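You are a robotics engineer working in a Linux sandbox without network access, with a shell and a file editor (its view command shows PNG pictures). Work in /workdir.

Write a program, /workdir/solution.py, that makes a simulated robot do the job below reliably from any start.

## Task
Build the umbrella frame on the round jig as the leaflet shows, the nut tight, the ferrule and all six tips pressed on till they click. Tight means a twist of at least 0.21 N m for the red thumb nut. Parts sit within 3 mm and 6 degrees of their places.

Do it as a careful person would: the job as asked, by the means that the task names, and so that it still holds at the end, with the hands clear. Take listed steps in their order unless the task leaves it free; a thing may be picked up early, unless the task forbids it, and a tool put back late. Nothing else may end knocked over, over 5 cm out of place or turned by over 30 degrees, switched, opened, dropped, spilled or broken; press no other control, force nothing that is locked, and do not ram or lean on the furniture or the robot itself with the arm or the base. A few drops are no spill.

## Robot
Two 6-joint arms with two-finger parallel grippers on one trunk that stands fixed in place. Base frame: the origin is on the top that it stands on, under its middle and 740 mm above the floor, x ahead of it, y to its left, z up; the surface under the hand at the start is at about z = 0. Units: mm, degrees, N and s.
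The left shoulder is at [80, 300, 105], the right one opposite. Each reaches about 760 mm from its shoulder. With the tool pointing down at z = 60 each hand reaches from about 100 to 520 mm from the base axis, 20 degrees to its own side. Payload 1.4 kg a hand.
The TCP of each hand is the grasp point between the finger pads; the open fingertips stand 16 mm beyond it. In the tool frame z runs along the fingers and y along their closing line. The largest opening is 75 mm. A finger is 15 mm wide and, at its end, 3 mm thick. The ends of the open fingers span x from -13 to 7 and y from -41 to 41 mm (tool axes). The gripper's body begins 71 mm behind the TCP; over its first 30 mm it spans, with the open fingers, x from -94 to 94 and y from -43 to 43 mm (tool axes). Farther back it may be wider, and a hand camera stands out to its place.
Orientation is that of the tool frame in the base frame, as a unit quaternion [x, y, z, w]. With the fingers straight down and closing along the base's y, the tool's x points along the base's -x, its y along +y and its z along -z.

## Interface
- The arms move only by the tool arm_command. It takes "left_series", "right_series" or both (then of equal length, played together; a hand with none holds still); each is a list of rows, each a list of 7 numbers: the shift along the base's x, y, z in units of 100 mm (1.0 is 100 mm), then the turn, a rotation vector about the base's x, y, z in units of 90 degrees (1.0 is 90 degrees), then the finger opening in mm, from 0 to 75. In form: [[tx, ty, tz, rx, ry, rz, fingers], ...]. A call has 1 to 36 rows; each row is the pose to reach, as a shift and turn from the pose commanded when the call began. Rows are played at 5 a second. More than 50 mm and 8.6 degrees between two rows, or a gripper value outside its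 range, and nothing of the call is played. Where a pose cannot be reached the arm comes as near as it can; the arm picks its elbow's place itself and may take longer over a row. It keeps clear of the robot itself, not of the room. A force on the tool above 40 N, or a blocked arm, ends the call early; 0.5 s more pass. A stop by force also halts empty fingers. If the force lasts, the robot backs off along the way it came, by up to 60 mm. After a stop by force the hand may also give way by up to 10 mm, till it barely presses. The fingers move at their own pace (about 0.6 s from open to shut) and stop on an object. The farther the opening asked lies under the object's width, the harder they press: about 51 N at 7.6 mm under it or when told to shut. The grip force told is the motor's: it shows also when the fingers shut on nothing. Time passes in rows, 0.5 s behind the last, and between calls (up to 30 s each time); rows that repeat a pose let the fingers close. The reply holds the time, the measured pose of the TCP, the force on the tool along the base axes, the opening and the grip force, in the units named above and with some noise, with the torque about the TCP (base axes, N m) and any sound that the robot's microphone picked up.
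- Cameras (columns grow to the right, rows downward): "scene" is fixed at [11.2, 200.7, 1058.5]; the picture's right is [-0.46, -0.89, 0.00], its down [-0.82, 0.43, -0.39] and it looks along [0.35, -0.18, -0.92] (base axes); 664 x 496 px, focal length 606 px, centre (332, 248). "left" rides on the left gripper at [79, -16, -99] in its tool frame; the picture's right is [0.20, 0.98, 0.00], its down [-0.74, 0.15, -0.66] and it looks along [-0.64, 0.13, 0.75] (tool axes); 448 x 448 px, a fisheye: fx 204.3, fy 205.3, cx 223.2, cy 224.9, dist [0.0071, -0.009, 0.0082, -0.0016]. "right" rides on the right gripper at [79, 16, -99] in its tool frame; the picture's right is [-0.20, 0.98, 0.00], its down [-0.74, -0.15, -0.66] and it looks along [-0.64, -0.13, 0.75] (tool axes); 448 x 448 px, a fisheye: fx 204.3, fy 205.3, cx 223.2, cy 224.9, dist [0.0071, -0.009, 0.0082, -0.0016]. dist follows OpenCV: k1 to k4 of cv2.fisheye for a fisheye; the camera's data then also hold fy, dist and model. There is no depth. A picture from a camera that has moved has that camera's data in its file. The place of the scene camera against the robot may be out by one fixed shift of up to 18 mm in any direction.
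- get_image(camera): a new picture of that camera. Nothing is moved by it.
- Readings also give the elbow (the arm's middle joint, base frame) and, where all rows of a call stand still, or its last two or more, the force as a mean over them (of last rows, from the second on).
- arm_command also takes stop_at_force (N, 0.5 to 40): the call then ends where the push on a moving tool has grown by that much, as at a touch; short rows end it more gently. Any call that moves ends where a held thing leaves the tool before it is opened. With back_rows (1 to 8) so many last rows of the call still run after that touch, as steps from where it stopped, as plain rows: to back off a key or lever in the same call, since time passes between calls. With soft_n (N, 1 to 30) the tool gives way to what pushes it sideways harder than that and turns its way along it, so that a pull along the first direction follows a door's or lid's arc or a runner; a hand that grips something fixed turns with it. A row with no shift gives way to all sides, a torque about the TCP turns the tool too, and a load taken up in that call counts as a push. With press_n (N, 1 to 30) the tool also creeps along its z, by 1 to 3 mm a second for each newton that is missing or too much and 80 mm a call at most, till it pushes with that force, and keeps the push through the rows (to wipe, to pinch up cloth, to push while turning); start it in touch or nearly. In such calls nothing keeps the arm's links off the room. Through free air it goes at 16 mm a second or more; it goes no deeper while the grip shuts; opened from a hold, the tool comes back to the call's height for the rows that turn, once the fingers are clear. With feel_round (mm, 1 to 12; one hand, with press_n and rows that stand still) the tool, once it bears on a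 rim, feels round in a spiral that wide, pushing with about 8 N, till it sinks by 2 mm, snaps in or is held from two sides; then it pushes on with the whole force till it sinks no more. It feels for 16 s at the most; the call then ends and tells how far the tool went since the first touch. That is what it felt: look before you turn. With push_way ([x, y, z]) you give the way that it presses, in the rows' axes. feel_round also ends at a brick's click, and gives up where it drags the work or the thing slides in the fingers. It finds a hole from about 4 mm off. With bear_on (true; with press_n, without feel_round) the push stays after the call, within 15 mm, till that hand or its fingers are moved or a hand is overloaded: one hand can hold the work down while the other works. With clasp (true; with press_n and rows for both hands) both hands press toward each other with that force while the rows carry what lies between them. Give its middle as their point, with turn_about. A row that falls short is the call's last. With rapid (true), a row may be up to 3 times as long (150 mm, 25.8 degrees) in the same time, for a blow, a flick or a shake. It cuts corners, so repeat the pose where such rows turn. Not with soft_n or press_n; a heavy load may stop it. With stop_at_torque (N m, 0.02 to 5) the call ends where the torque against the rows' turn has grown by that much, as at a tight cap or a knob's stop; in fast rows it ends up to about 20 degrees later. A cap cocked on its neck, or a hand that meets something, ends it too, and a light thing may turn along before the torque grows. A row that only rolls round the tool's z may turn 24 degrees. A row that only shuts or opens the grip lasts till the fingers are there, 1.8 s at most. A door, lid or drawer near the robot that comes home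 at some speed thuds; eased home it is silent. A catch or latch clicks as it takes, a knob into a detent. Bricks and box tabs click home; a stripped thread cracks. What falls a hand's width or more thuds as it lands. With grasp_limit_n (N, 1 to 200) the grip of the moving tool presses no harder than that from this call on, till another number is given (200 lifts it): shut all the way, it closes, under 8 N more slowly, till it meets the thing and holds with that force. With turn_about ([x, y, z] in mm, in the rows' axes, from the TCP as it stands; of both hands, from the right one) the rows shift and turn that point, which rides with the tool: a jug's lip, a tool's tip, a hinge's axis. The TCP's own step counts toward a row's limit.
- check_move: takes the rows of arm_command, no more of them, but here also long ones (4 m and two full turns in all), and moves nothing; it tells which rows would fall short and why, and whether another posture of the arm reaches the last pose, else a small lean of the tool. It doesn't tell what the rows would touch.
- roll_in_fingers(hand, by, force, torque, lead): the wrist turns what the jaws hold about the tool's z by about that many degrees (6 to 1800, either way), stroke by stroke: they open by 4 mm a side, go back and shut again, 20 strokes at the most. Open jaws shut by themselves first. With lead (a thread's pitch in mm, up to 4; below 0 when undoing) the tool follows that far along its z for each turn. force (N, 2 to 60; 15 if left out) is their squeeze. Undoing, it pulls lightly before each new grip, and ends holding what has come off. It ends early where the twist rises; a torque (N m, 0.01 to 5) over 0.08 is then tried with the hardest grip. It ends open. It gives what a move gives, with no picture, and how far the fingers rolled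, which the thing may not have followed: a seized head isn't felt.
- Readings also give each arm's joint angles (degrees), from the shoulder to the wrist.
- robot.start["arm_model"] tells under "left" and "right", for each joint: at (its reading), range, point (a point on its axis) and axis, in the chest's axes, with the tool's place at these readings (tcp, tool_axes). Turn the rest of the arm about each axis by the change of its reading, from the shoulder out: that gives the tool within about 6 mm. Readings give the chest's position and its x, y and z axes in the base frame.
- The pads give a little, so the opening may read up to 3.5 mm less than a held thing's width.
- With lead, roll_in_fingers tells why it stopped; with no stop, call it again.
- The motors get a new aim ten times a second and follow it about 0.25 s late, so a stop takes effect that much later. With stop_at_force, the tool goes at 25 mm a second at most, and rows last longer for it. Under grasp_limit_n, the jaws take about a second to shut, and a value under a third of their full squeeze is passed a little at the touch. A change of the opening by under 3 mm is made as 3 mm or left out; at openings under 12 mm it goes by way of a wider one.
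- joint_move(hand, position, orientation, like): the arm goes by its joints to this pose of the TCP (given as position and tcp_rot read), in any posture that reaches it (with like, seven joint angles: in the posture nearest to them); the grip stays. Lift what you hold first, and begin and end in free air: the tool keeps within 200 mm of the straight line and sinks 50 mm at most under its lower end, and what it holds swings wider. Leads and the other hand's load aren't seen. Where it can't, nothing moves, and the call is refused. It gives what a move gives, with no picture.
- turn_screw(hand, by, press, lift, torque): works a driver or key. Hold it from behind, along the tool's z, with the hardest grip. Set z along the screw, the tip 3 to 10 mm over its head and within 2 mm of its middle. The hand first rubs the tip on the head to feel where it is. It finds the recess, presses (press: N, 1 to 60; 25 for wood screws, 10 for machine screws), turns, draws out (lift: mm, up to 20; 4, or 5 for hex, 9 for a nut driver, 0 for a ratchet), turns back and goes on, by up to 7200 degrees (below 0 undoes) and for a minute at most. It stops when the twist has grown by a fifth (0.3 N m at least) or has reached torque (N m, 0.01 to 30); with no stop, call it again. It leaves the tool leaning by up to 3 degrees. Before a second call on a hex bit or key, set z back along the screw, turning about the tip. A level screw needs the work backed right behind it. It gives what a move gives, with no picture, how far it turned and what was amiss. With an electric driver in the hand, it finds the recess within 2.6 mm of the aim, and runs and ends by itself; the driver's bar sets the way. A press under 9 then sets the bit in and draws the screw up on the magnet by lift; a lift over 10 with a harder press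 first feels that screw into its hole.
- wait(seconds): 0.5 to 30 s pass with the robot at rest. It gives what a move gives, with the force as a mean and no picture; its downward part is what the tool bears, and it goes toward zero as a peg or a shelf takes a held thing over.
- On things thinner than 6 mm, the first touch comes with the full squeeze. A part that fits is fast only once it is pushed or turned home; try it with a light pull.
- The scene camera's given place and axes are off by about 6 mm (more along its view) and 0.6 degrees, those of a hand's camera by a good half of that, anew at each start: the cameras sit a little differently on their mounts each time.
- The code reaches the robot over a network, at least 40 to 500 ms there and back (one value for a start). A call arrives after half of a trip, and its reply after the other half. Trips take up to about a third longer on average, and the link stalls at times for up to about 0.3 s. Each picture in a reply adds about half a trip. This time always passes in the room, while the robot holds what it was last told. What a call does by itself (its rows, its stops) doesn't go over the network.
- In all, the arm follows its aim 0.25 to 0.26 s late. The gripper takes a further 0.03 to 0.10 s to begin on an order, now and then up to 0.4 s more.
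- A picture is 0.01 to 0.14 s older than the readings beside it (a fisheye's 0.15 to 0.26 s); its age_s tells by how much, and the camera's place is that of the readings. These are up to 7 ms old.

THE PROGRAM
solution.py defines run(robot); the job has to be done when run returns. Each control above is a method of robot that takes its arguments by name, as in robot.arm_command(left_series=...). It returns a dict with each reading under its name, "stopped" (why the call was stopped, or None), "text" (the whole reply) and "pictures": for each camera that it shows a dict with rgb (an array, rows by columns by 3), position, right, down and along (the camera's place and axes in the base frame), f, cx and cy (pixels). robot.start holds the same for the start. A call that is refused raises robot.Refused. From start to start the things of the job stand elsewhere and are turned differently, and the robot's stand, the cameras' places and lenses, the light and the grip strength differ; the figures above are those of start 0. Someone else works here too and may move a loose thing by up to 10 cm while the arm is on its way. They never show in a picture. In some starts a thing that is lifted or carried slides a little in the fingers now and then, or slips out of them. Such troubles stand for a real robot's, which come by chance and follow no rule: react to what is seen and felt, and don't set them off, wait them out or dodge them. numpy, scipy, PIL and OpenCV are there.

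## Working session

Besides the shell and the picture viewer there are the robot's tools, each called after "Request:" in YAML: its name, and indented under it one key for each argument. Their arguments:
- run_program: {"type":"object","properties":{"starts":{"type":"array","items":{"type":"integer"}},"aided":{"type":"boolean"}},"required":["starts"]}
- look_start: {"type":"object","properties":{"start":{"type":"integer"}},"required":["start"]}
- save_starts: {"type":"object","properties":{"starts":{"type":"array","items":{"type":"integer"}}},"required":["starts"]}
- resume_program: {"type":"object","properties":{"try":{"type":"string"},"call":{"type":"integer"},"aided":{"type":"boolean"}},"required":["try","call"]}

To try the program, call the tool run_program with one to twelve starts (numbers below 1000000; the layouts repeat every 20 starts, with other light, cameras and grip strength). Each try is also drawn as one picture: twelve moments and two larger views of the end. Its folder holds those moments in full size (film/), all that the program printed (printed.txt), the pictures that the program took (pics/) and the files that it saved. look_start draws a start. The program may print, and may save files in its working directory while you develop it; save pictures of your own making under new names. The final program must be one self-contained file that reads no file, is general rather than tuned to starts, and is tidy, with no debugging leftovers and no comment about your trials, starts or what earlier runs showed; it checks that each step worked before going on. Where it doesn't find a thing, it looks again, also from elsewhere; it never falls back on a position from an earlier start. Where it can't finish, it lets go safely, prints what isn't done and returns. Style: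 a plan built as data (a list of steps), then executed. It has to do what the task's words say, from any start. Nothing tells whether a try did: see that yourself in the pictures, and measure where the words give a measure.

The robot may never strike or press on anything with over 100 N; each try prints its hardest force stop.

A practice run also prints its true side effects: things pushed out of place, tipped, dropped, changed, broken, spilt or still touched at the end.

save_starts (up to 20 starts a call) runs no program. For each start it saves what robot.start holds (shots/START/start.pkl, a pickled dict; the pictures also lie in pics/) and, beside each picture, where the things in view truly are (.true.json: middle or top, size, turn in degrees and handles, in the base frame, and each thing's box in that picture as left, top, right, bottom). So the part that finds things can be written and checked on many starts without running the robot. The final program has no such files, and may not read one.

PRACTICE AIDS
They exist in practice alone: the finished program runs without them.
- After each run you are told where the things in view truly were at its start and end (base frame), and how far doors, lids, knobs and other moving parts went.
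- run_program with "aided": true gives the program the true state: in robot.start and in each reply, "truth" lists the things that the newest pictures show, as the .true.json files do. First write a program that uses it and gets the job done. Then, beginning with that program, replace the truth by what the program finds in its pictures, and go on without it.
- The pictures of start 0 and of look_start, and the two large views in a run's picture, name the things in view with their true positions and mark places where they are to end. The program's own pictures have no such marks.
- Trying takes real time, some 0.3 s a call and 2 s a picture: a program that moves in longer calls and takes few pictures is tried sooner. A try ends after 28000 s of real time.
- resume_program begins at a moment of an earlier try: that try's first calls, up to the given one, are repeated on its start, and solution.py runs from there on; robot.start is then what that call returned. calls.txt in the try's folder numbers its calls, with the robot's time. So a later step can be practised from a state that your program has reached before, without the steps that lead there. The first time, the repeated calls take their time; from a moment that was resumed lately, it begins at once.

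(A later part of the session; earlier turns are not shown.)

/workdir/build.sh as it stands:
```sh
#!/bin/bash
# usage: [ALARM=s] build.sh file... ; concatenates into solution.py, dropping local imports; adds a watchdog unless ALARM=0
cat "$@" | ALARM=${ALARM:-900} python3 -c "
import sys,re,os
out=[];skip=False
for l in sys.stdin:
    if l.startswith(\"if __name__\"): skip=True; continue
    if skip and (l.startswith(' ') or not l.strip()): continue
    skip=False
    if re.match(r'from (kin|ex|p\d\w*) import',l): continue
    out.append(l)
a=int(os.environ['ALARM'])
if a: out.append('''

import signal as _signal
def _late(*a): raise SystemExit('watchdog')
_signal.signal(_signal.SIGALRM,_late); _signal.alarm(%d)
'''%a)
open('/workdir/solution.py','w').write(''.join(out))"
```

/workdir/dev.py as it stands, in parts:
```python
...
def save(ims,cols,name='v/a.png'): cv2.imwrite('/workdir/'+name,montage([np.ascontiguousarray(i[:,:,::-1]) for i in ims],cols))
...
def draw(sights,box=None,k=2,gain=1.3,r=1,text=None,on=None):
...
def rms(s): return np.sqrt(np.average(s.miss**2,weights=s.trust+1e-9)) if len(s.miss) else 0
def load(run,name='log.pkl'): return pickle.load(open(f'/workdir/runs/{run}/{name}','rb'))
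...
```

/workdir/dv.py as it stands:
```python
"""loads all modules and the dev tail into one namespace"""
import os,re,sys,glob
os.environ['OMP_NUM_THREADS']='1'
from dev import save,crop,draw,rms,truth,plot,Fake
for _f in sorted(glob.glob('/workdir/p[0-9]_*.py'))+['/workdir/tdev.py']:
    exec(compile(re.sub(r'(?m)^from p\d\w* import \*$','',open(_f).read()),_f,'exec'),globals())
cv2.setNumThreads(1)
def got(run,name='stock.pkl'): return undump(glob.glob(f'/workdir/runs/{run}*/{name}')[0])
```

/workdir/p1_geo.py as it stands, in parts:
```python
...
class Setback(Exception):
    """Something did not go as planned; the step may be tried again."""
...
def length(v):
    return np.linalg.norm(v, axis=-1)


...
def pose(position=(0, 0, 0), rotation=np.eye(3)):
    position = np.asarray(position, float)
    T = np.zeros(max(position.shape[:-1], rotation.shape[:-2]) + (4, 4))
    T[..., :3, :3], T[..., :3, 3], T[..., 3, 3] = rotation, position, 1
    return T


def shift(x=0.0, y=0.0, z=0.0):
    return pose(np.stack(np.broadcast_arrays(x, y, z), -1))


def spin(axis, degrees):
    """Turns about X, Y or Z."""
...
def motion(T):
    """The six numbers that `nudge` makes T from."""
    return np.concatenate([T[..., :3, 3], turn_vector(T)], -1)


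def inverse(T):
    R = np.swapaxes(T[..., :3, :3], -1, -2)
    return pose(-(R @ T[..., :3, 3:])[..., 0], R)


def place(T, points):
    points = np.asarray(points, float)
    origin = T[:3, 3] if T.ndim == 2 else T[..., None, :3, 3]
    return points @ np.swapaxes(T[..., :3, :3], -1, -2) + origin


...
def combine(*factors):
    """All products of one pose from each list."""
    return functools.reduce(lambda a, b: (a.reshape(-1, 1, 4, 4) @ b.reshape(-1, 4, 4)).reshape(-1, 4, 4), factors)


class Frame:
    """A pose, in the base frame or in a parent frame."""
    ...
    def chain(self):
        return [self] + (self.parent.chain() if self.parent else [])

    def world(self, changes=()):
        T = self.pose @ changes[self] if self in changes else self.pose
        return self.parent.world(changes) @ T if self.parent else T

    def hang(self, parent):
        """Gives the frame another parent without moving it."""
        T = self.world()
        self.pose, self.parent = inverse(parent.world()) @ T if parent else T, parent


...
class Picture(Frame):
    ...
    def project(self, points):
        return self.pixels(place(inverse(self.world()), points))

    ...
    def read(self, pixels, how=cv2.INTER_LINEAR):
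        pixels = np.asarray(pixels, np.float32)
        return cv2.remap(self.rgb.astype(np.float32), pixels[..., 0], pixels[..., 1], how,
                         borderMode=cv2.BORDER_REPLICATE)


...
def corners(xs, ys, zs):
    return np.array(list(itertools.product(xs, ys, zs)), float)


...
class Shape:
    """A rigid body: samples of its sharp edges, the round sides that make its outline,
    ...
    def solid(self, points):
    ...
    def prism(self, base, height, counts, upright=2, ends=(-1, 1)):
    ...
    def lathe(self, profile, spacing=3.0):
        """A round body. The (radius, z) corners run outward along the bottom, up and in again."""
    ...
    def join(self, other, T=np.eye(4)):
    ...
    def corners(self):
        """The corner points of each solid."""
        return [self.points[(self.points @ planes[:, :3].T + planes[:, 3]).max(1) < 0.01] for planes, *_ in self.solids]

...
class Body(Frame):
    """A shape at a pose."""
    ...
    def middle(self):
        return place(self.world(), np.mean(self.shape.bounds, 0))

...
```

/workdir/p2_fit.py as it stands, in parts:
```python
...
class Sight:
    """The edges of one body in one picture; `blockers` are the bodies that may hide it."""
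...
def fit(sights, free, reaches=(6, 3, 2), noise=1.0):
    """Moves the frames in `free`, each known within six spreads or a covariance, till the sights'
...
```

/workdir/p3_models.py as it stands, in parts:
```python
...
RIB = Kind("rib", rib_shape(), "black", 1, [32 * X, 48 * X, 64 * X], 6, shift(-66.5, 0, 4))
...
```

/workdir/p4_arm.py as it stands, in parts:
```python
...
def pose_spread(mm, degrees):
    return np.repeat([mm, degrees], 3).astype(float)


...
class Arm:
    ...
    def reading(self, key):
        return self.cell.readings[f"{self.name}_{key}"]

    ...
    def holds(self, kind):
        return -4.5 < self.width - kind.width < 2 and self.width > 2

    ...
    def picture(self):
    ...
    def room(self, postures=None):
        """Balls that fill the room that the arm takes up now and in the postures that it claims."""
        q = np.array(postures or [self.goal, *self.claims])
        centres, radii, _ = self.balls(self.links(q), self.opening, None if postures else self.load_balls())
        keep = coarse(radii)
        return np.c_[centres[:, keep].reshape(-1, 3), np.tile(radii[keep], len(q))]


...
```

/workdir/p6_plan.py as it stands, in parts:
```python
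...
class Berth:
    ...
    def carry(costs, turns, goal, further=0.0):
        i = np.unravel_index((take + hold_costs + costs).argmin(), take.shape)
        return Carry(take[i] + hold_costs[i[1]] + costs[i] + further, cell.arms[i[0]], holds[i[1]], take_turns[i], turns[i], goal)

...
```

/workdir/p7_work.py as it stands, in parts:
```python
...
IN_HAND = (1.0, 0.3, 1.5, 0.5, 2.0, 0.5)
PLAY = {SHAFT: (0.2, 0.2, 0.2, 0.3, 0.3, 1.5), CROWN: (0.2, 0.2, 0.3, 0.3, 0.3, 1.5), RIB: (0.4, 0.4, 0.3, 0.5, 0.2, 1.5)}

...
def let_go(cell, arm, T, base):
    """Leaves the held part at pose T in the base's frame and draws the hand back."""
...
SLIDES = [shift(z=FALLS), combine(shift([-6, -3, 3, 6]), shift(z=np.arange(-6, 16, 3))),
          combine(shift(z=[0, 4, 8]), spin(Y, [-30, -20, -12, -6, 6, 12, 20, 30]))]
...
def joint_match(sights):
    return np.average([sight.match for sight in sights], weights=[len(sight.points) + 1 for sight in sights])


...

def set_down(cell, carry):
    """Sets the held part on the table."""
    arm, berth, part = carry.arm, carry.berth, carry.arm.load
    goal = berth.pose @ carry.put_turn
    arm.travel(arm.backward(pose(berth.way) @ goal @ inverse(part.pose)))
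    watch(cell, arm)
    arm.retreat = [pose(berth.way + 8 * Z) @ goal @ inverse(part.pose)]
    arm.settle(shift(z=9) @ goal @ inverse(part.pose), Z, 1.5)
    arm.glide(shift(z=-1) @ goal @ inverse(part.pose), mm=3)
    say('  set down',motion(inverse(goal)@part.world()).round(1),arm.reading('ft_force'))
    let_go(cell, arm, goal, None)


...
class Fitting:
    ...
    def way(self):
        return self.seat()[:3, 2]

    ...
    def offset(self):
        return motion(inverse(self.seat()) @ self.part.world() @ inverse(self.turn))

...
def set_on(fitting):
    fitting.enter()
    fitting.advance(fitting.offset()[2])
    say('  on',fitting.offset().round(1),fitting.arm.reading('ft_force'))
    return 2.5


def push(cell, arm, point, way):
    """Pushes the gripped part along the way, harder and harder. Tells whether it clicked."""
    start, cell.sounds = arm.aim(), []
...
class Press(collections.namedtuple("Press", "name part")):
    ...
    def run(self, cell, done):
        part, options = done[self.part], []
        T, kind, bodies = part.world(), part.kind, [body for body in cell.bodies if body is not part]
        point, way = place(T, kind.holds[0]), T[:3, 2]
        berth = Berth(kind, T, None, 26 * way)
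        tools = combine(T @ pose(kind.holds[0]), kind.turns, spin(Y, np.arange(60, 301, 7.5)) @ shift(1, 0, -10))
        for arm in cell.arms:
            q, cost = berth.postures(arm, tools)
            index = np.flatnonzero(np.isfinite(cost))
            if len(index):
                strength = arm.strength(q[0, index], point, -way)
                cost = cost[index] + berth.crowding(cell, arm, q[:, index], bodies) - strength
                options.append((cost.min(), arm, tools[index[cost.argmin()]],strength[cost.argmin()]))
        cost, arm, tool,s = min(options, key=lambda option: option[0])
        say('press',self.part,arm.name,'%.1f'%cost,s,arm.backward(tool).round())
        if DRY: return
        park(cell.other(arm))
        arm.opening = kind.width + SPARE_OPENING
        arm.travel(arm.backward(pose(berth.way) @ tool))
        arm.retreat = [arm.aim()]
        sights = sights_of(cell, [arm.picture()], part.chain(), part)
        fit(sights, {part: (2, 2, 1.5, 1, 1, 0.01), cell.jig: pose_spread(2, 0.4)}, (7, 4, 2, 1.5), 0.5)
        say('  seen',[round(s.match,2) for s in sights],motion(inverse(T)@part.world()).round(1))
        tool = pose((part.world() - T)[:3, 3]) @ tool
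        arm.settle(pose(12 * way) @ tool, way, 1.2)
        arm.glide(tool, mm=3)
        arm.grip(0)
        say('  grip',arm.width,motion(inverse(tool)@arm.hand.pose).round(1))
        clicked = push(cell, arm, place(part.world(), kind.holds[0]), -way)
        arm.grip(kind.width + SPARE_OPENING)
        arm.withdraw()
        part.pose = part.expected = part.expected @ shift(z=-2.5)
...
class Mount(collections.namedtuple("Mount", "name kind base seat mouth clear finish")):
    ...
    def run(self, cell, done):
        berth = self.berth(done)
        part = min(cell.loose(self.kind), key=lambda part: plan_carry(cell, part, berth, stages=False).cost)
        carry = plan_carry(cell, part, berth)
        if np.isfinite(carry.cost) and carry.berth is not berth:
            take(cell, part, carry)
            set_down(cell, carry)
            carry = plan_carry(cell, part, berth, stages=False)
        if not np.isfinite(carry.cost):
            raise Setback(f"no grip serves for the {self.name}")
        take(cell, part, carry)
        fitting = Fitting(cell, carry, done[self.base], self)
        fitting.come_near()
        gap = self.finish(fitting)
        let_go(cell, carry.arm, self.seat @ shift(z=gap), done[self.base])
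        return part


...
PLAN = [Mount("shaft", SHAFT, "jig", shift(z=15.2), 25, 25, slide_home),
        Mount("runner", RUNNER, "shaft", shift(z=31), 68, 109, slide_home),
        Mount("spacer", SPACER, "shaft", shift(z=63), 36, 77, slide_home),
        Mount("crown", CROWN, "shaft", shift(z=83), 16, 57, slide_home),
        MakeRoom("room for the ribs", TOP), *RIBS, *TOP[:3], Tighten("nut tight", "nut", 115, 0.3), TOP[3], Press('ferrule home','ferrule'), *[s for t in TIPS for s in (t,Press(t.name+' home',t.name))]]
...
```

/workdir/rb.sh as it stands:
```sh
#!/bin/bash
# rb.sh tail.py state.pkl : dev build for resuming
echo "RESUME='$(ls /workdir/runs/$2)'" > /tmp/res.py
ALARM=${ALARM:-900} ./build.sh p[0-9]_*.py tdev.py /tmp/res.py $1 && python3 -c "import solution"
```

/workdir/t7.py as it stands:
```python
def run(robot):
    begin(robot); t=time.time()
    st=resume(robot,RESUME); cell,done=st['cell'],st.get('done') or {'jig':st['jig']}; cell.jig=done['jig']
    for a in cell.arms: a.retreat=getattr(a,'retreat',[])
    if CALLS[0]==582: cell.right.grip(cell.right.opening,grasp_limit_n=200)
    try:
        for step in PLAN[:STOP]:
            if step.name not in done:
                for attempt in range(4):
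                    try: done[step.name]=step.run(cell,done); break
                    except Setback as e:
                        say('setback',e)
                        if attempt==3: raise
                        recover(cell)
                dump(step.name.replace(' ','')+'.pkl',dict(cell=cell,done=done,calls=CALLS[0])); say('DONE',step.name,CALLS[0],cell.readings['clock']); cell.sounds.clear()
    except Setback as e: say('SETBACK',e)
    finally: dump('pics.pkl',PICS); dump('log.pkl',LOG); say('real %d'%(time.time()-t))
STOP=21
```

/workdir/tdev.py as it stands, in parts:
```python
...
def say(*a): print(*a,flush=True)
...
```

Request:
resume_program:
  try: "032_start0"
  call: 631

```text
start 0: the program ran to its end; ended at 1948 s after 233 calls; force stops 0; side effects: none; picture: runs/035_start0/film.png
truly, at the start (base frame, mm): umbrella shaft middle [473.0, 346.0, 81.0], turned -92.0 degrees; black runner middle [571.0, 433.0, 16.0], turned -175.0 degrees; cream spacer middle [139.0, 198.0, 10.0], turned 159.0 degrees; white crown middle [288.0, 211.0, 8.0], turned -165.0 degrees; black rib middle [367.0, -299.0, 20.0], turned 109.0 degrees; black rib middle [404.0, -290.0, 20.0], turned 109.0 degrees; black rib middle [441.0, -280.0, 20.0], turned 109.0 degrees; black rib middle [475.0, -262.0, 20.0], turned 109.0 degrees; black rib middle [512.0, -253.0, 20.0], turned 109.0 degrees; black rib middle [549.0, -244.0, 20.0], turned 109.0 degrees; black cover middle [184.0, 13.0, 4.0], turned -19.0 degrees; blue washer middle [481.0, -116.0, 4.0], turned -67.0 degrees; yellow tip middle [473.0, 301.0, 16.0], turned -92.0 degrees; yellow tip middle [471.0, 268.0, 16.0], turned -92.0 degrees; yellow tip middle [470.0, 235.0, 16.0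], turned -92.0 degrees; yellow tip middle [469.0, 202.0, 16.0], turned -92.0 degrees
truly, at the end (base frame, mm): umbrella shaft middle [360.0, -50.0, 85.0], turned -150.0 degrees; black runner middle [360.0, -49.0, 62.0], turned 106.0 degrees; cream spacer middle [360.0, -50.0, 88.0], turned 98.0 degrees; white crown middle [360.0, -50.0, 106.0], turned 147.0 degrees; black rib middle [291.0, -6.0, 109.0], turned 177.0 degrees; black rib middle [287.0, -88.0, 109.0], turned -161.0 degrees; black rib middle [432.0, -12.0, 109.0], turned 35.0 degrees; black rib middle [356.0, -132.0, 109.0], turned -125.0 degrees; black rib middle [363.0, 32.0, 109.0], turned 118.0 degrees; black rib middle [429.0, -94.0, 109.0], turned -57.0 degrees; black cover middle [359.0, -50.0, 118.0], turned -22.0 degrees; blue washer middle [361.0, -50.0, 126.0], turned 82.0 degrees; yellow tip middle [328.0, 101.0, 6.0], turned 168.0 degrees; yellow tip middle [507.0, 58.0, 6.0], turned -9.0 degrees; yellow tip middle [470.0, 235.0, 16.0], turned -92.0 degrees; yellow tip middle [469.0, 202.0, 16.0], turned -92.0 degrees
 -0.   0.2 -0.2] 
  watch 803 94 93 50 42 0 0 0 0 89 0 [-0.9 -0.3  3.3  0.6  0.1 -0.3] inhand [-0.3 -0.1  0.6  0.2] 
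  enter [ 1.5 -1.2 -1.6 -1.1 -1.  -0.3] [0.8, 1.8, -0.4] []
  watch 808 92 87 63 30 0 0 0 0 91 0 [ 1.7 -1.  -1.  -2.2 -1.7 -0.4] inhand [-0.2  0.   0.9 -0.7] 
  watch 813 92 92 59 40 0 0 0 0 91 0 [ 0.6 -1.2  2.7  1.2  0.5 -0. ] inhand [ 0.1 -0.1  0.4  0.1] 
  enter [ 1.8 -1.7 -2.3 -1.5 -0.4 -0.2] [-0.1, 2.5, -0.4] []
  watch 817 92 89 59 26 0 0 0 0 92 0 [ 2.1 -1.  -1.3 -2.  -0.7 -0. ] inhand [-0.2  0.   0.8  0.1] 
  watch 821 93 97 51 42 0 0 0 0 92 0 [-1.4 -0.9  3.3  0.5  0.5 -0.3] inhand [-0.1 -0.2  0.3  0. ] 
  enter [-1.1 -1.3 -2.2 -0.8 -0.5 -0.1] [0.1, 2.3, -0.6] []
  watch 826 92 86 49 36 0 0 0 0 91 0 [-0.5 -0.6 -0.8 -1.9 -0.7 -0.3] inhand [-0.2 -0.   1.  -0.3] 
  watch 829 92 90 53 40 0 0 0 0 88 0 [-0.5  0.3  2.   0.9  0.5  0.5] inhand [ 0.4 -0.1 -0.4 -0.1] 
  enter [-0.7  1.2 -7.9  0.3 -0.1 -0. ] [-1.3, 1.0, 0.2] []
  SLID [ 2.5  0.1  0.7 -0.  -0.3  0. ] 0.63 0.68
  watch 834 76 70 53 50 0 0 0 0 88 0 [ 0.3  0.1 -9.2  0.4 -0.1 -0.1] inhand [-0.4 -0.   0.1 -0.1] 
  on [-0.4  0.5 -0.5  0.4  0.  -0.2] [-0.2, 1.5, 0.6]
DONE tip 2 837 1898.8
press tip 2 left -34.2 36.0 [  5.   4. 152. -37.  34.  93.]
  seen [0.31, 0.74, 0.59, 0.0, 0.89] [ 1.7  1.   0.   0.1  0.2 -0.1]
  grip 0.0 [-0.5 -0.5  0.3  0.5 -0.2  0.5]
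  4.0 845 5.1 5.6 1.6 [-0. -0. -0.  0. -0. -0.] F 0.5 1.0 [] 
  6.0 846 13.2 8.4 2.9 [-0. -0. -0.  1. -0. -0.] F -0.5 1.2 [] 
  8.0 847 16.0 10.8 3.5 [ 0. -0. -0.  0. -0. -0.] F -0.8 0.1 [] 
  10.0 848 18.4 13.6 4.5 [ 0. -0. -0.  0. -0. -0.] F 0.7 1.5 [] 
  12.0 849 21.2 17.4 5.7 [-0. -0. -0.  0. -0. -0.] F 0.1 3.6 [] 
  14.0 850 23.3 20.0 6.4 [-0. -0. -0.  1. -0. -0.] F 1.3 1.1 [] 
  16.0 851 25.4 23.1 7.6 [ 0. -0. -0.  0. -0. -0.] F -0.6 1.9 [] 
  18.0 852 26.9 26.1 8.4 [ 0. -0. -0.  0. -0. -0.] F -1.4 3.8 [] 
  20.0 853 30.2 29.2 9.5 [-0. -0. -0. -0. -0. -0.] F 0.4 0.8 [] 
  22.0 854 32.0 32.3 10.5 [ 0. -1. -0.  1. -0. -0.] F 0.3 2.0 [] 
  24.0 855 33.2 35.2 11.2 [ 0. -0. -0. -0. -0.  0.] F -0.1 2.1 [] 
  26.0 856 35.5 37.9 12.4 [ 0. -1. -0.  1. -0. -0.] F -2.3 3.0 [] 
  28.0 857 38.3 41.8 13.2 [ 0. -0. -0.  0. -1.  0.] F 0.2 1.2 [] 
  30.0 858 39.5 45.3 14.3 [ 0. -0. -0.  1. -0. -0.] F 0.8 0.9 [] 
  32.0 859 42.2 49.0 15.3 [-0. -0. -0.  0. -0.  0.] F -0.1 1.5 [] 
  34.0 860 43.8 51.8 16.3 [ 0. -0. -0.  1. -0. -0.] F -1.0 1.3 [] 
  36.0 861 45.0 55.5 17.6 [ 0. -1. -0.  1.  0.  0.] F -1.9 3.6 [] 
DONE tip 2 home 864 1947.4
real 500
```

```bash
cd /workdir; head -90 runs/035_start0/printed.txt | cut -c1-170
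```

```text
take tip left 634 match 0.91 [ 0.5 -1.5  0.  -2.3  0.  -0. ]
  top 2.3 [2.9, -0.5, 4.1]
  miss [-0.2 -0.1 -0.7  0.1  0.1 -0. ] width 10.2 F [-1.8, 0.3, 0.2]
  witness 80 0.93 -> 0.23 17 [ 21.  34.  62.  39.  44. -67.] [  64. -163.   72.]
  first tilt 30 [21. 36. 67. 50. 76. 56.]
  watch 645 95 74 17 92 0 0 0 0 77 87 [ 7.2  5.  16.4 -0.7  0.6  0.7] inhand [ 0.7 -0.   0.6  0.8] 
  SLID [ 1.1 -0.3 -0.4  0.   6.1 -0.2] 0.59 0.68
  watch 648 94 60 33 92 0 0 0 0 87 87 [-0.7  0.5  1.4  4.5  6.9 -0.9] inhand [0.1 0.  1.5 2.2] 
  enter [-0.7  0.3 -3.4 -0.4 -0.5  0.3] [3.2, -0.1, 1.5] []
  watch 652 82 69 32 80 0 0 0 0 83 88 [-0.1  1.2 -2.9 -3.  -4.   0.5] inhand [ 0.4  0.1  0.9 -2. ] 
  watch 655 79 78 44 92 0 0 0 0 72 89 [-1.5 -1.   4.8  1.  -0.1 -0.6] inhand [ 0.4  0.   0.7 -1.6] 
  enter [-1.1  0.1 -3.9 -0.7 -0.8 -0.4] [2.9, -1.2, 0.7] []
  watch 661 73 75 25 85 0 0 0 0 85 89 [ 0.6  1.8 -3.2 -1.7 -0.4  0. ] inhand [ 0.5  0.1  0.8 -1.9] 
  watch 664 80 57 36 92 0 0 0 0 72 89 [-0.6 -0.8  3.1  0.8  0.8 -0.2] inhand [ 0.1  0.1  1.1 -0.5] 
  enter [ 0.8  0.7 -3.5 -0.8 -1.2  0.2] [2.0, -0.2, 1.1] []
  watch 671 71 65 30 81 0 0 0 0 86 86 [ 1.7  1.3 -2.7 -0.9 -0.2  0.6] inhand [ 0.2  0.1  1.1 -0.1] 
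  watch 674 77 77 30 92 0 0 0 0 82 92 [-1.6  0.2  2.5 -0.9 -1.5 -0.1] inhand [ 0.5 -0.   0.6 -1.7] 
  enter [-2.  -1.  -5.8 -1.1 -1.8 -0.1] [2.0, 0.0, 0.7] []
  watch 677 81 87 37 82 0 0 0 0 89 90 [-1.6 -2.3 -4.9 -0.6 -2.1 -0.1] inhand [ 0.3  0.   0.8 -2.1] 
  on [-2.7 -2.5  6.5 -1.3 -3.1 -0.2] [2.6, -0.1, 0.2]
DONE tip 1 680 1589.0
press tip 1 left -16.4 18.0 [17. 40. 69. 47. 48. 49.]
  seen [0.16, 0.5, 0.88, 0.0, 0.85] [ 0.5  1.7  1.1 -0.   0.  -0.1]
  grip 2.9 [ 0.4 -1.1 -0.4 -0.1 -0.1 -0. ]
  4.0 689 3.2 2.3 0.2 [ 1.  0.  0.  3. -3. -0.] F 5.8 1.3 [] 
  6.0 690 5.1 3.9 0.5 [ 2.  0.  1.  4. -4.  0.] F 3.2 1.5 [] 
  8.0 691 6.6 3.6 0.4 [ 2.  0.  1.  5. -5. -0.] F 5.3 3.2 [] 
  10.0 692 7.7 3.7 0.6 [ 3.  0.  1.  7. -6. -0.] F 11.6 1.9 [] 
  12.0 693 8.6 4.8 0.6 [ 4.  0.  2.  8. -8. -0.] F 10.5 0.4 [] 
  14.0 694 9.8 5.4 0.9 [ 4.  0.  2. 10. -9. -0.] F 17.0 3.6 [] 
  16.0 695 10.6 6.0 0.9 [  5.   0.   2.  11. -10.  -0.] F 13.3 1.2 [] 
  18.0 696 11.5 6.4 1.0 [  5.   0.   2.  12. -12.  -0.] F 15.4 0.2 [] 
DONE tip 1 home 699 1626.0
take tip left 701 match 0.71 [ 0.3 -0.1 -0.4 -3.   0.  -0. ]
  top 1.9 [3.1, 0.6, 4.6]
  miss [-0.9  0.1 -0.  -0.1 -0.   0. ] width 10.2 F [-1.3, 0.1, 0.8]
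  witness 80 0.93 -> 0.20 5 [ 46.  51.  30.  64.  61. -64.] [ 94. -73.  73.]
  first tilt 75 [ 49. -18. 165. -30. 141. 109.]
  watch 713 88 97 60 27 0 0 0 0 93 0 [ 5.6 -0.5 13.8 -0.2  0.6  0.8] inhand [ 0.6 -0.   1.1 -0.5] 
  watch 716 93 89 55 45 0 0 0 0 87 0 [1.2 0.8 3.4 0.7 0.2 0.4] inhand [ 0.7 -0.   0.4 -0.1] 
  enter [ 0.4 -2.1 -2.1 -1.3 -0.6 -0.3] [-0.7, 3.0, 0.9] []
  watch 721 90 92 62 36 0 0 0 0 88 0 [ 0.1 -1.1 -1.9 -1.9 -0.9 -0.5] inhand [ 0.7 -0.   0.9 -0.6] 
  watch 727 95 94 60 38 0 0 0 0 87 0 [-0.6 -0.3  4.3  0.6  0.1 -0.1] inhand [ 0.4 -0.   1.  -0.4] 
  enter [-0.4 -2.1 -1.9 -0.9 -0.4 -0.1] [-1.0, 3.9, 0.3] []
  watch 730 92 92 51 32 0 0 0 0 87 0 [-0.2 -1.8 -1.5 -1.3 -0.8 -0.2] inhand [ 0.6 -0.   1.1 -0.6] 
  watch 733 98 87 51 39 0 0 0 0 89 0 [ 0.3 -0.4  2.6  0.5  0.7  0.4] inhand [ 0.7 -0.1  0.6 -0.3] 
  enter [ 1.4 -1.8 -2.5 -1.1 -0.5 -0.5] [-0.3, 2.2, 0.6] []
  watch 738 86 87 60 23 0 0 0 0 87 0 [ 1.6 -1.3 -1.3 -1.9 -0.9 -0.7] inhand [ 0.5  0.1  1.1 -0.7] 
  watch 741 93 89 81 38 0 0 0 0 89 0 [-1.1 -0.4  1.8  0.5  0.4 -0.1] inhand [ 0.8 -0.1  0.6 -0.4] 
  enter [-1.9 -1.6 -2.8 -0.8  0.2 -0.4] [-0.4, 2.1, -1.1] []
  watch 744 89 90 68 30 0 0 0 0 89 0 [-1.5 -1.  -1.1 -1.9 -0.   0. ] inhand [ 0.5 -0.1  1.1 -0.8] 
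  SLID [ 3.  -0.1  0.9  0.  -1.   0. ] 0.69 0.80
  watch 747 63 94 62 39 0 0 0 0 91 0 [-0.7  0.5  1.5  0.4  0.1 -0.4] inhand [-0.3  0.1  0.5  0. ] 
  enter [-0.1  0.5 -4.1 -1.2 -0.1 -0. ] [0.3, 3.1, -0.3] []
  watch 752 55 88 57 34 0 0 0 0 91 0 [ 0.2  1.1 -3.5 -2.  -0.4  0.1] inhand [-0.1  0.1  0.  -0.6] 
  watch 755 70 96 63 43 0 0 0 0 89 0 [-0.2 -0.5  1.9  1.5  0.6 -0.2] inhand [ 0.1 -0.   0.   0.6] 
  enter [ 0.  -2.  -4.9  0.7  0.2 -0.3] [0.1, 1.6, -0.8] []
  watch 758 94 90 55 28 0 0 0 0 86 0 [ 0.6 -1.3 -2.   0.5  0.3 -0.3] inhand [-1.8 -0.  -0.8  0.5] 
setback the tip does not go on
  SLID [-3.3  0.1  1.5 -0.   0.7 -0. ] 0.46 0.93
  set down [ 0.4  0.4 -0.4  0.   0.2  0. ] [-1.1, 0.1, 0.6]
take tip left 773 match 0.85 [ 0.8  1.3 -1.4 -0.1  0.  -0. ]
  top 0.8 [3.0, -0.3, 4.1]
  miss [-0.4  0.9 -1.5  0.  -0.1  0. ] width 15.5 F [0.5, -0.5, 0.4]
  miss [ 0.2  0.3  1.7 -0.1 -0.   0. ] width 10.1 F [1.1, 0.9, 0.2]
  witness 80 0.94 -> 0.20 6 [ 46.  51.  30.  64.  61. -64.] [ 94. -73.  73.]
  first tilt 75 [ 49. -20. 165. -29. 141. 108.]
  watch 790 97 98 56 32 0 0 0 0 89 0 [ 3.5  0.8 14.4  1.  -0.5  0.1] inhand [-0.  -0.1  0.2 -0.1] 
  watch 793 93 95 51 40 0 0 0 0 91 0 [ 1.  -0.   4.6 -0.4  0.3  0.1] inhand [-0.1 -0.1  0.4 -0.1] 
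  enter [ 0.2 -1.1 -2.3 -1.5 -0.5 -0.2] [-1.5, 2.9, 1.0] []
  watch 800 90 91 57 38 0 0 0 0 93 0 [ 0.3 -0.6 -2.2 -1.9 -0.6 -0.1] inhand [ 0.3 -0.   0.2 -0.2] 
  watch 803 94 93 50 42 0 0 0 0 89 0 [-0.9 -0.3  3.3  0.6  0.1 -0.3] inhand [-0.3 -0.1  0.6  0.2] 
  enter [ 1.5 -1.2 -1.6 -1.1 -1.  -0.3] [0.8, 1.8, -0.4] []
  watch 808 92 87 63 30 0 0 0 0 91 0 [ 1.7 -1.  -1.  -2.2 -1.7 -0.4] inhand [-0.2  0.   0.9 -0.7] 
  watch 813 92 92 59 40 0 0 0 0 91 0 [ 0.6 -1.2  2.7  1.2  0.5 -0. ] inhand [ 0.1 -0.1  0.4  0.1] 
  enter [ 1.8 -1.7 -2.3 -1.5 -0.4 -0.2] [-0.1, 2.5, -0.4] []
  watch 817 92 89 59 26 0 0 0 0 92 0 [ 2.1 -1.  -1.3 -2.  -0.7 -0. ] inhand [-0.2  0.   0.8  0.1] 
  watch 821 93 97 51 42 0 0 0 0 92 0 [-1.4 -0.9  3.3  0.5  0.5 -0.3] inhand [-0.1 -0.2  0.3  0. ] 
  enter [-1.1 -1.3 -2.2 -0.8 -0.5 -0.1] [0.1, 2.3, -0.6] []
  watch 826 92 86 49 36 0 0 0 0 91 0 [-0.5 -0.6 -0.8 -1.9 -0.7 -0.3] inhand [-0.2 -0.   1.  -0.3] 
  watch 829 92 90 53 40 0 0 0 0 88 0 [-0.5  0.3  2.   0.9  0.5  0.5] inhand [ 0.4 -0.1 -0.4 -0.1] 
  enter [-0.7  1.2 -7.9  0.3 -0.1 -0. ] [-1.3, 1.0, 0.2] []
  SLID [ 2.5  0.1  0.7 -0.  -0.3  0. ] 0.63 0.68
  watch 834 76 70 53 50 0 0 0 0 88 0 [ 0.3  0.1 -9.2  0.4 -0.1 -0.1] inhand [-0.4 -0.   0.1 -0.1] 
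  on [-0.4  0.5 -0.5  0.4  0.  -0.2] [-0.2, 1.5, 0.6]
DONE tip 2 837 1898.8
press tip 2 left -34.2 36.0 [  5.   4. 152. -37.  34.  93.]
  seen [0.31, 0.74, 0.59, 0.0, 0.89] [ 1.7  1.   0.   0.1  0.2 -0.1]
  grip 0.0 [-0.5 -0.5  0.3  0.5 -0.2  0.5]
  4.0 845 5.1 5.6 1.6 [-0. -0. -0.  0. -0. -0.] F 0.5 1.0 [] 
```

```bash
cd /workdir; cat v2.py; cat > v4.py <<'E'
from dv import *
P={p.call:p for p in got(sys.argv[1],'pics.pkl')}; ims=[]
for a in sys.argv[2:]:
    p=P[int(a)]; B=[Body(s,T) for s,T in p.scene]; S=[Sight(p,b,[*p.robot,*B]) for b in B[:2]]
    u=p.project(place(B[0].world(),[0,0,-6])); h=1.0*p.focal[0]*42/length(B[0].middle()-p.world()[:3,3])
    box=(*(u-h),*(u+h))
    ims+= [draw(S,box,460/(2*h),1.6,r=0,text=a),draw(S,box,460/(2*h),1.6,r=1.5)]
save(ims,4)
E
rm -f v/a.png; python3 v4.py 035 647 648 654 655 715 716
```

```text
from dv import *
P={p.call:p for p in got(sys.argv[1],'pics.pkl')}; ims=[]; top=[]
for a in sys.argv[2:]:
    p=P[int(a)]; B=[Body(s,T) for s,T in getattr(p,'scene',[])]
    S=[Sight(p,b,[*p.robot,*B]) for b in B[:getattr(p,'n',0)]]
    c=p.project(place(B[0].pose,eval(os.environ.get('AT','(0,0,0)')))); h=float(os.environ.get('H',30)); g=float(os.environ.get('G',1.8)); k=float(os.environ.get('W',300))/2/h
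    top.append(draw(S,(c[0]-h,c[1]-h,c[0]+h,c[1]+h),k,g,text=a,r=0)); ims.append(draw(S,(c[0]-h,c[1]-h,c[0]+h,c[1]+h),k,g,text=a,r=1.3))
save(top+ims,len(ims))
```

View /workdir/v/a.png

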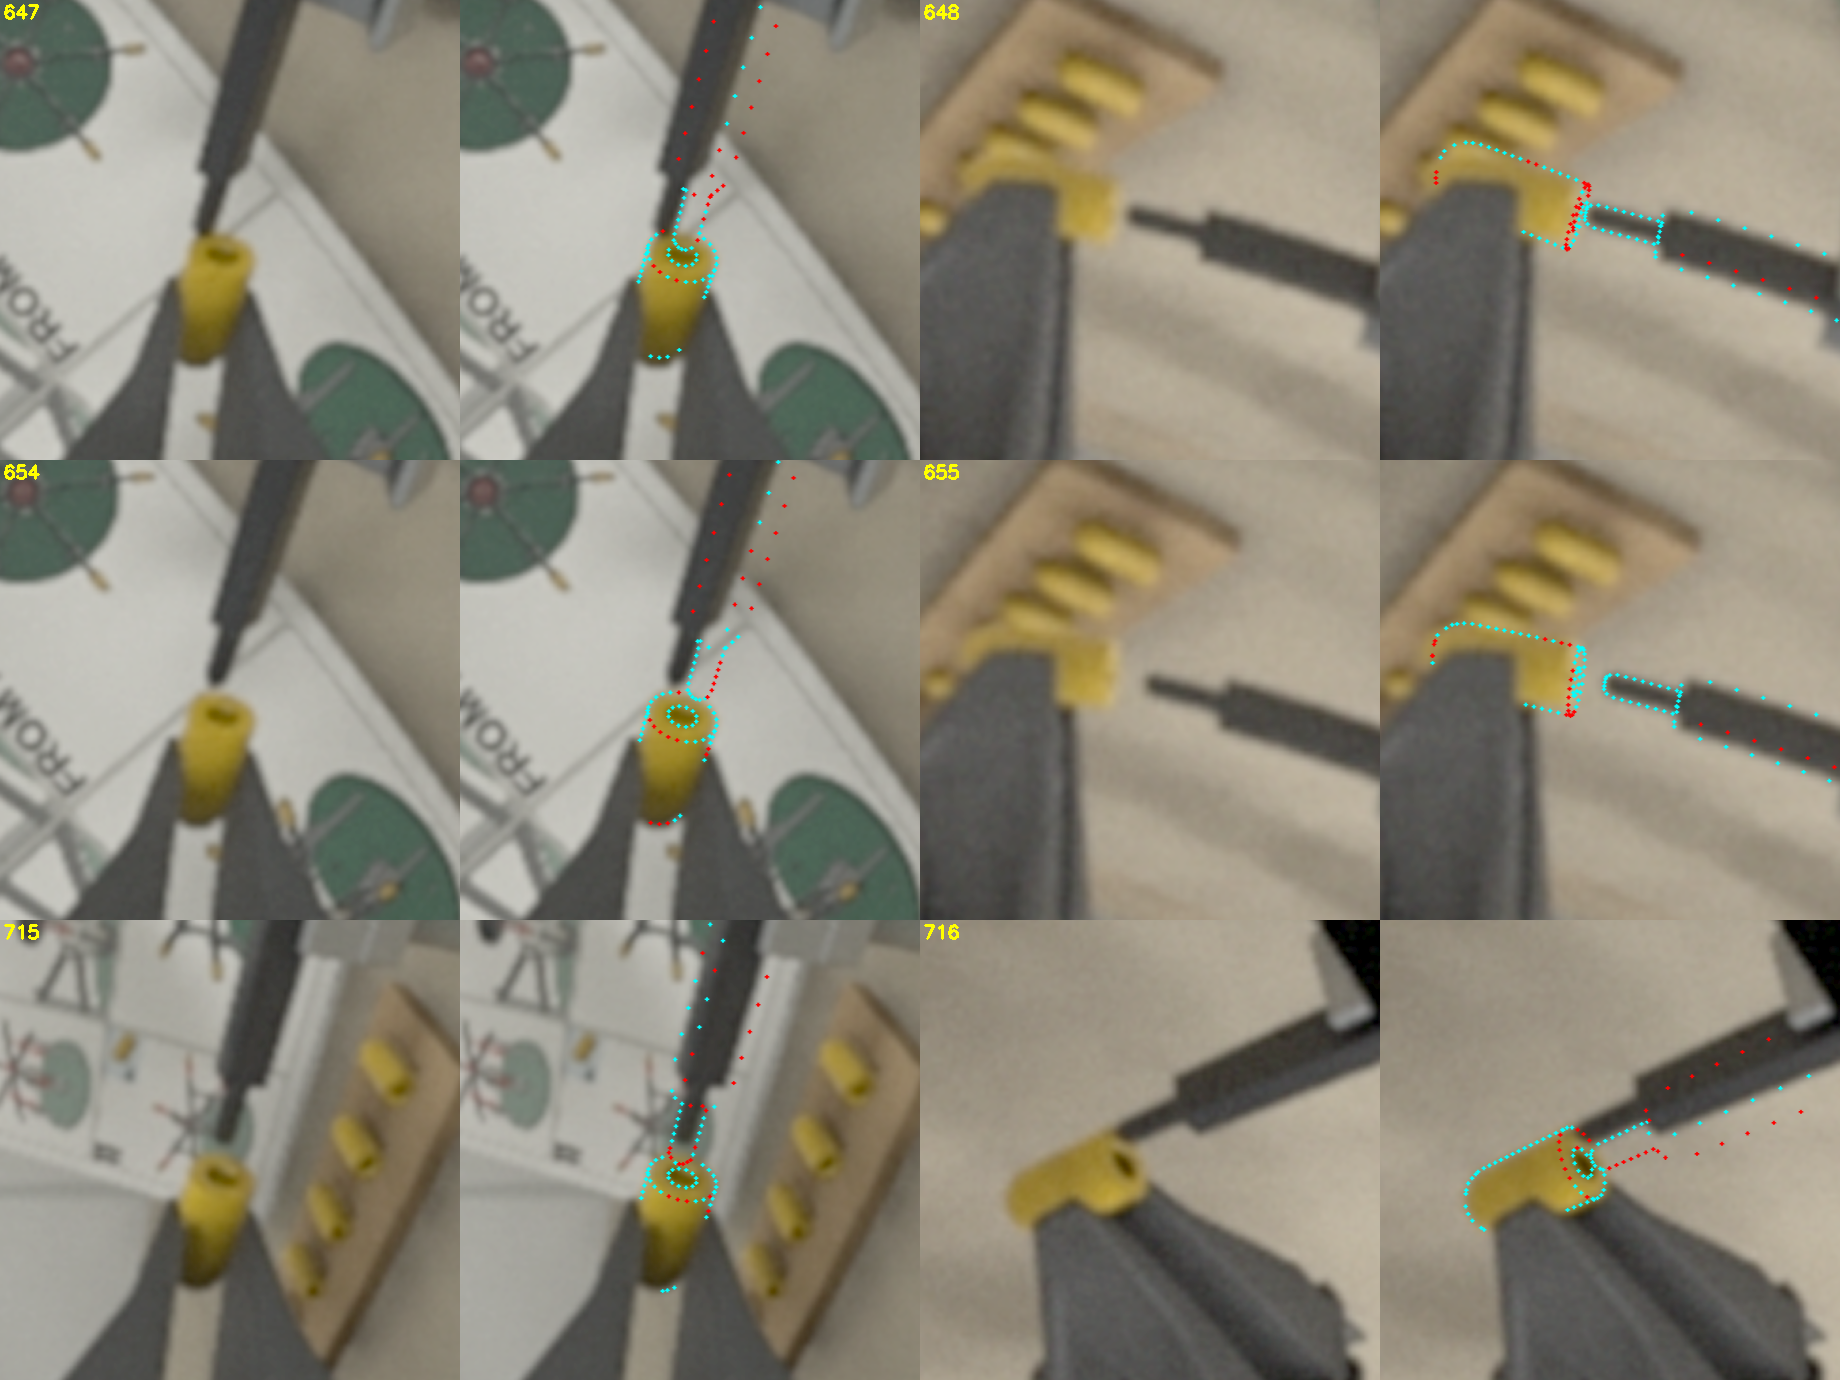

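```bash
cd /workdir; cat > m3.py <<'E'
from dv import *
P={p.call:p for p in got('035','pics.pkl')}; st=got('035','tip1.pkl'); cell,done=st['cell'],st['done']
def rib_shape2(r=2.0,L=133,E=120):
    side = np.array([(0, -6, -4), (4.8, -6, -4), (4.8, -3, -4), (E, -3, -4)])
    rib = Shape().prism(np.r_[side, side[::-1] * [1, -1, 1]], 8, (2, 1, 40, 2, 40, 1, 2, 5), 3)
    rib.solids = []
    rib.solid(corners((0, 4.8), (-6, 6), (-4, 4))).solid(corners((4.8, E), (-3, 3), (-4, 4)))
    return rib.join(Shape().lathe([(0, E), (r, E), (r, L-1), (r-.7, L), (0, L)], 1.5), spin(Y, 90))
ims=[]
for calls,name in [((644,645),'rib 1'),((647,648),'rib 1'),((712,713),'rib 2'),((715,716),'rib 2'),((789,790),'rib 2')]:
    pics=[P[c] for c in calls]; out=[]
    for r in (1.5,1.75,2.0):
      best=None
      for yaw in np.arange(-4.5,4.6,1.5):
        B=[Body(s,T) for s,T in pics[0].scene]; jig=B[pics[0].n-1]
        nominal=jig.pose@shift(z=15.2+83)@PLAN[4+int(name[-1])].seat
        rib=Body(rib_shape2(r),nominal@shift(-15.5)@spin(Z,yaw)@shift(15.5))
        S=[Sight(p,rib,[*p.robot,B[0],*B[2:]]) for p in pics]
        fit(S,{rib:(0.7,.4,.4,1,0.7,1.2)},(5,3,2,1.5),0.5)
        m=joint_match(S)
        if best is None or m>best[0]: best=(m,yaw,motion(inverse(nominal)@rib.pose),S,np.mean([rms(s) for s in S]),np.concatenate([s.miss[(s.points[:,0]>121)&(s.points[:,0]<131)&(s.trust>.1)] for s in S]).mean(),np.concatenate([s.miss[(s.points[:,0]<118)&(s.trust>.1)&s.on_outline] for s in S]).mean())
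      print(calls,r,'%.2f'%best[0],best[1],best[2].round(1),'rms %.2f peg %.2f body %.2f'%best[4:])
E
python3 m3.py
```

```text
(644, 645) 1.5 0.87 -3.0 [-0.2 -0.9  0.  -1.  -0.3 -2.4] rms 580.82 peg -0.83 body 0.39
(644, 645) 1.75 0.90 -1.5 [-0.3 -0.7  0.1 -0.8 -0.2 -2.5] rms 505.38 peg -0.53 body 0.41
(644, 645) 2.0 0.90 -3.0 [-0.4 -0.8  0.1 -0.9 -0.2 -2.5] rms 480.13 peg -0.16 body 0.39
(647, 648) 1.5 0.90 -1.5 [-0.2 -1.1  0.  -0.8  0.2 -2.4] rms 913.12 peg -0.80 body 0.41
(647, 648) 1.75 0.93 -1.5 [-0.3 -1.1 -0.  -0.9  0.1 -2.3] rms 910.28 peg -0.48 body 0.40
(647, 648) 2.0 0.93 -1.5 [-0.3 -1.1 -0.1 -1.   0.  -2.3] rms 924.27 peg -0.14 body 0.41
(712, 713) 1.5 0.71 -4.5 [ 0.  -1.  -0.3 -0.6  0.3 -2.8] rms 280.84 peg -0.44 body 0.49
(712, 713) 1.75 0.78 -4.5 [-0.2 -1.  -0.5 -0.4  0.1 -2.8] rms 311.78 peg -0.51 body 0.48
(712, 713) 2.0 0.84 -4.5 [-0.4 -0.9 -0.6 -0.4 -0.  -2.8] rms 353.80 peg -0.32 body 0.45
(715, 716) 1.5 0.77 -1.5 [-0.4 -0.3 -0.4 -0.8  0.1 -2.9] rms 272.97 peg -0.89 body 0.31
(715, 716) 1.75 0.83 -3.0 [-0.6 -0.5 -0.6 -0.9  0.  -2.9] rms 412.39 peg -0.57 body 0.34
(715, 716) 2.0 0.83 -4.5 [-0.8 -0.8 -0.7 -0.9 -0.1 -2.7] rms 517.08 peg -0.18 body 0.39
(789, 790) 1.5 0.65 -4.5 [-0.4 -1.1 -0.   0.3  0.3 -2.7] rms 607.26 peg -0.31 body 0.33
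(789, 790) 1.75 0.78 -3.0 [-0.6 -0.7 -0.4 -0.1  0.  -2.9] rms 168.75 peg -0.61 body 0.46
(789, 790) 2.0 0.89 -3.0 [-0.8 -0.8 -0.3  0.2 -0.  -2.8] rms 208.13 peg -0.24 body 0.60
```

```bash
cd /workdir; python3 - <<'E'
s=open('p7_work.py').read()
old=s[s.index("FALLS = "):s.index("def set_down")]
new='''SLIDES = [shift(z=np.arange(0, 23, 2)), combine(shift([-6, -3, 3, 6]), shift(z=np.arange(-6, 16, 3))),
          combine(shift(z=[0, 4, 8]), spin(Y, [-30, -20, -12, -6, 6, 12, 20, 30]))]
SWINGS = shift(-15.5) @ spin(Z, np.arange(-4.5, 4.6, 1.5)) @ shift(15.5)


def pivot_in_hand(arm):
    """Hangs the held part, as last known, from a frame between the pads whose z is the way that it would slide."""
    up = arm.hand.pose[2]
    pads = shift(z=10) @ spin(Y, np.degrees(np.arctan2(-up[0], -up[2])))
    arm.load.parent, arm.load.pose = Frame(pads, arm.hand), inverse(pads) @ arm.load.expected
    return arm.load.parent


def sights_of(cell, pictures, bodies, load=None):
    others = [*cell.bodies, load] if load else cell.bodies
    return [Sight(picture, body, [*picture.robot, *others]) for body in bodies for picture in pictures]


def joint_match(sights):
    return np.average([sight.match for sight in sights], weights=[len(sight.points) + 1 for sight in sights])


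def fits_from(starts, frame, sights, free):
    """Fits anew from each of these shifts of one frame. Returns the matches with that frame's poses."""
    before, tries = {other: other.pose for other in free}, []
    for start in starts:
        frame.pose = frame.pose @ start
        fit(sights, free, (4, 3, 2), 0.5)
        tries.append((joint_match(sights), frame.pose))
        for other in free:
            other.pose = before[other]
    return tries


def find_in_hand(cell, arm, pictures, cameras):
    """Checks whether the held part has slid in the fingers, and notes where it is now."""
    part, pivot, tries = arm.load, pivot_in_hand(arm), []
    sights = sights_of(cell, pictures, [part], part)
    for slides in SLIDES:
        for match, T in fits_from(slides, pivot, sights, {pivot: IN_HAND, **cameras}):
            moved = length(motion(inverse(pivot.pose) @ T) * [2, 1, 1, 0.5, 0.5, 0.5])
            tries.append((match - 0.004 * moved, moved, T @ part.pose))
        match, moved, T = max(tries, key=lambda entry: entry[0])
        if match > 0.72:
            break
    if moved > 2 and match > max(tries[0][0] + 0.05, 0.5):
        say('  SLID',motion(shift(z=-10)@T@inverse(part.expected)@shift(z=10)).round(1),'%.2f %.2f'%(tries[0][0],match))
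        part.expected = T


def find_work(cell, pictures, base, load=None):
    """Measures where the jig and the parts up to `base` are in the first picture's view of the room.
    Returns how uncertain the places of the other pictures' cameras still are."""
    cameras = {picture.parent: pose_spread(3, 0.7) for picture in pictures[1:]}
    work = base.chain()
    for body in work[:-1]:
        body.pose = body.expected
    ribs = [body for body in work[:-1] if body.kind is RIB]
    steady = work[work.index(ribs[0]) + 1:] if ribs else work
    known = fit(sights_of(cell, pictures, steady, load), {cell.jig: pose_spread(2, 0.4), **cameras}, (7, 4, 2))
    cameras = {frame: known[frame] + np.diag(pose_spread(0.3, 0.05) ** 2) for frame in cameras}
    for rib in ribs:
        tries = fits_from(SWINGS, rib, sights_of(cell, pictures, [rib], load), {rib: PLAY[RIB], **cameras})
        rib.pose = max(tries, key=lambda entry: entry[0])[1]
    return cameras


def watch(cell, arm, base=None, witness=None):
    """Measures the held part and the work that it goes on, by the hand's own camera and by the witness's."""
    part, work = arm.load, base.chain() if base else []
    pictures = [eye.picture() for eye in (arm, witness) if eye]
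    find_in_hand(cell, arm, pictures, find_work(cell, pictures, base, part) if base else {})
    free = {pivot_in_hand(arm): IN_HAND, **{picture.parent: pose_spread(3, 0.7) for picture in pictures[1:]},
            **{body: PLAY[body.kind] if body.parent else pose_spread(2, 0.4) for body in work}}
    sights = sights_of(cell, pictures, [part, *work], part)
    fit(sights, free, (4, 3, 2, 1.5), 0.5)
    part.hang(arm.hand)
    for p in pictures: p.scene=[(b.shape,b.world()) for b in [part,*work]+[b for b in cell.bodies if b not in work]]; p.n=1+len(work)
    if joint_match(sights[:len(pictures)]) < 0.45:
        raise Setback(f"the {part.kind.name} does not show in the hand")
    return [sight.match for sight in sights]


'''
s=s.replace(old,new)
s=s.replace("RIB: (0.4, 0.4, 0.3, 0.5, 0.2, 1.5)}","RIB: (0.6, 0.4, 0.4, 0.8, 0.6, 1.2)}")
s=s.replace('''    say('  on',fitting.offset().round(1),fitting.arm.reading('ft_force'))
    return 2.5
''','''    say('  on',fitting.offset().round(1),fitting.arm.reading('ft_force'))
    fitting.watch()
    clicked = push(fitting.cell, fitting.arm, place(fitting.part.world(), fitting.part.kind.holds[0]), -fitting.way())
    fitting.watch()
    return 0 if clicked else 2.5
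''')
s=s.replace('''        part, options = done[self.part], []
''','''        part, options = done[self.part], []
        if part.gap == 0: return
''')
s=s.replace('''        let_go(cell, carry.arm, self.seat @ shift(z=gap), done[self.base])
''','''        let_go(cell, carry.arm, self.seat @ shift(z=gap), done[self.base])
        part.gap = gap
''')
s=s.replace('''        sights = sights_of(cell, [arm.picture()], part.chain(), part)
        fit(sights, {part: (2, 2, 1.5, 1, 1, 0.01), cell.jig: pose_spread(2, 0.4)}, (7, 4, 2, 1.5), 0.5)''','''        pictures = [arm.picture()]
        find_work(cell, pictures, part)
        sights = sights_of(cell, pictures, part.chain())
        fit(sights, {part: (1, 1, 1.5, 1, 1, 0.01), cell.jig: pose_spread(2, 0.4)}, (5, 3, 2, 1.5), 0.5)''')
s=s.replace('''        say('  grip',arm.width,motion(inverse(tool)@arm.hand.pose).round(1))
''','''        say('  grip',arm.width,motion(inverse(tool)@arm.hand.pose).round(1))
        assert arm.holds(kind)
''')
open('p7_work.py','w').write(s)
E
sed -i 's/for attempt in range(4):/for attempt in range(TRIES):/; s/if attempt==3: raise/if attempt==TRIES-1: raise/' t7.py; echo "TRIES=1" >> t7.py; ALARM=900 ./rb.sh t7.py 032_start0/ferrulehome.pkl
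```

```text
(no output)
```

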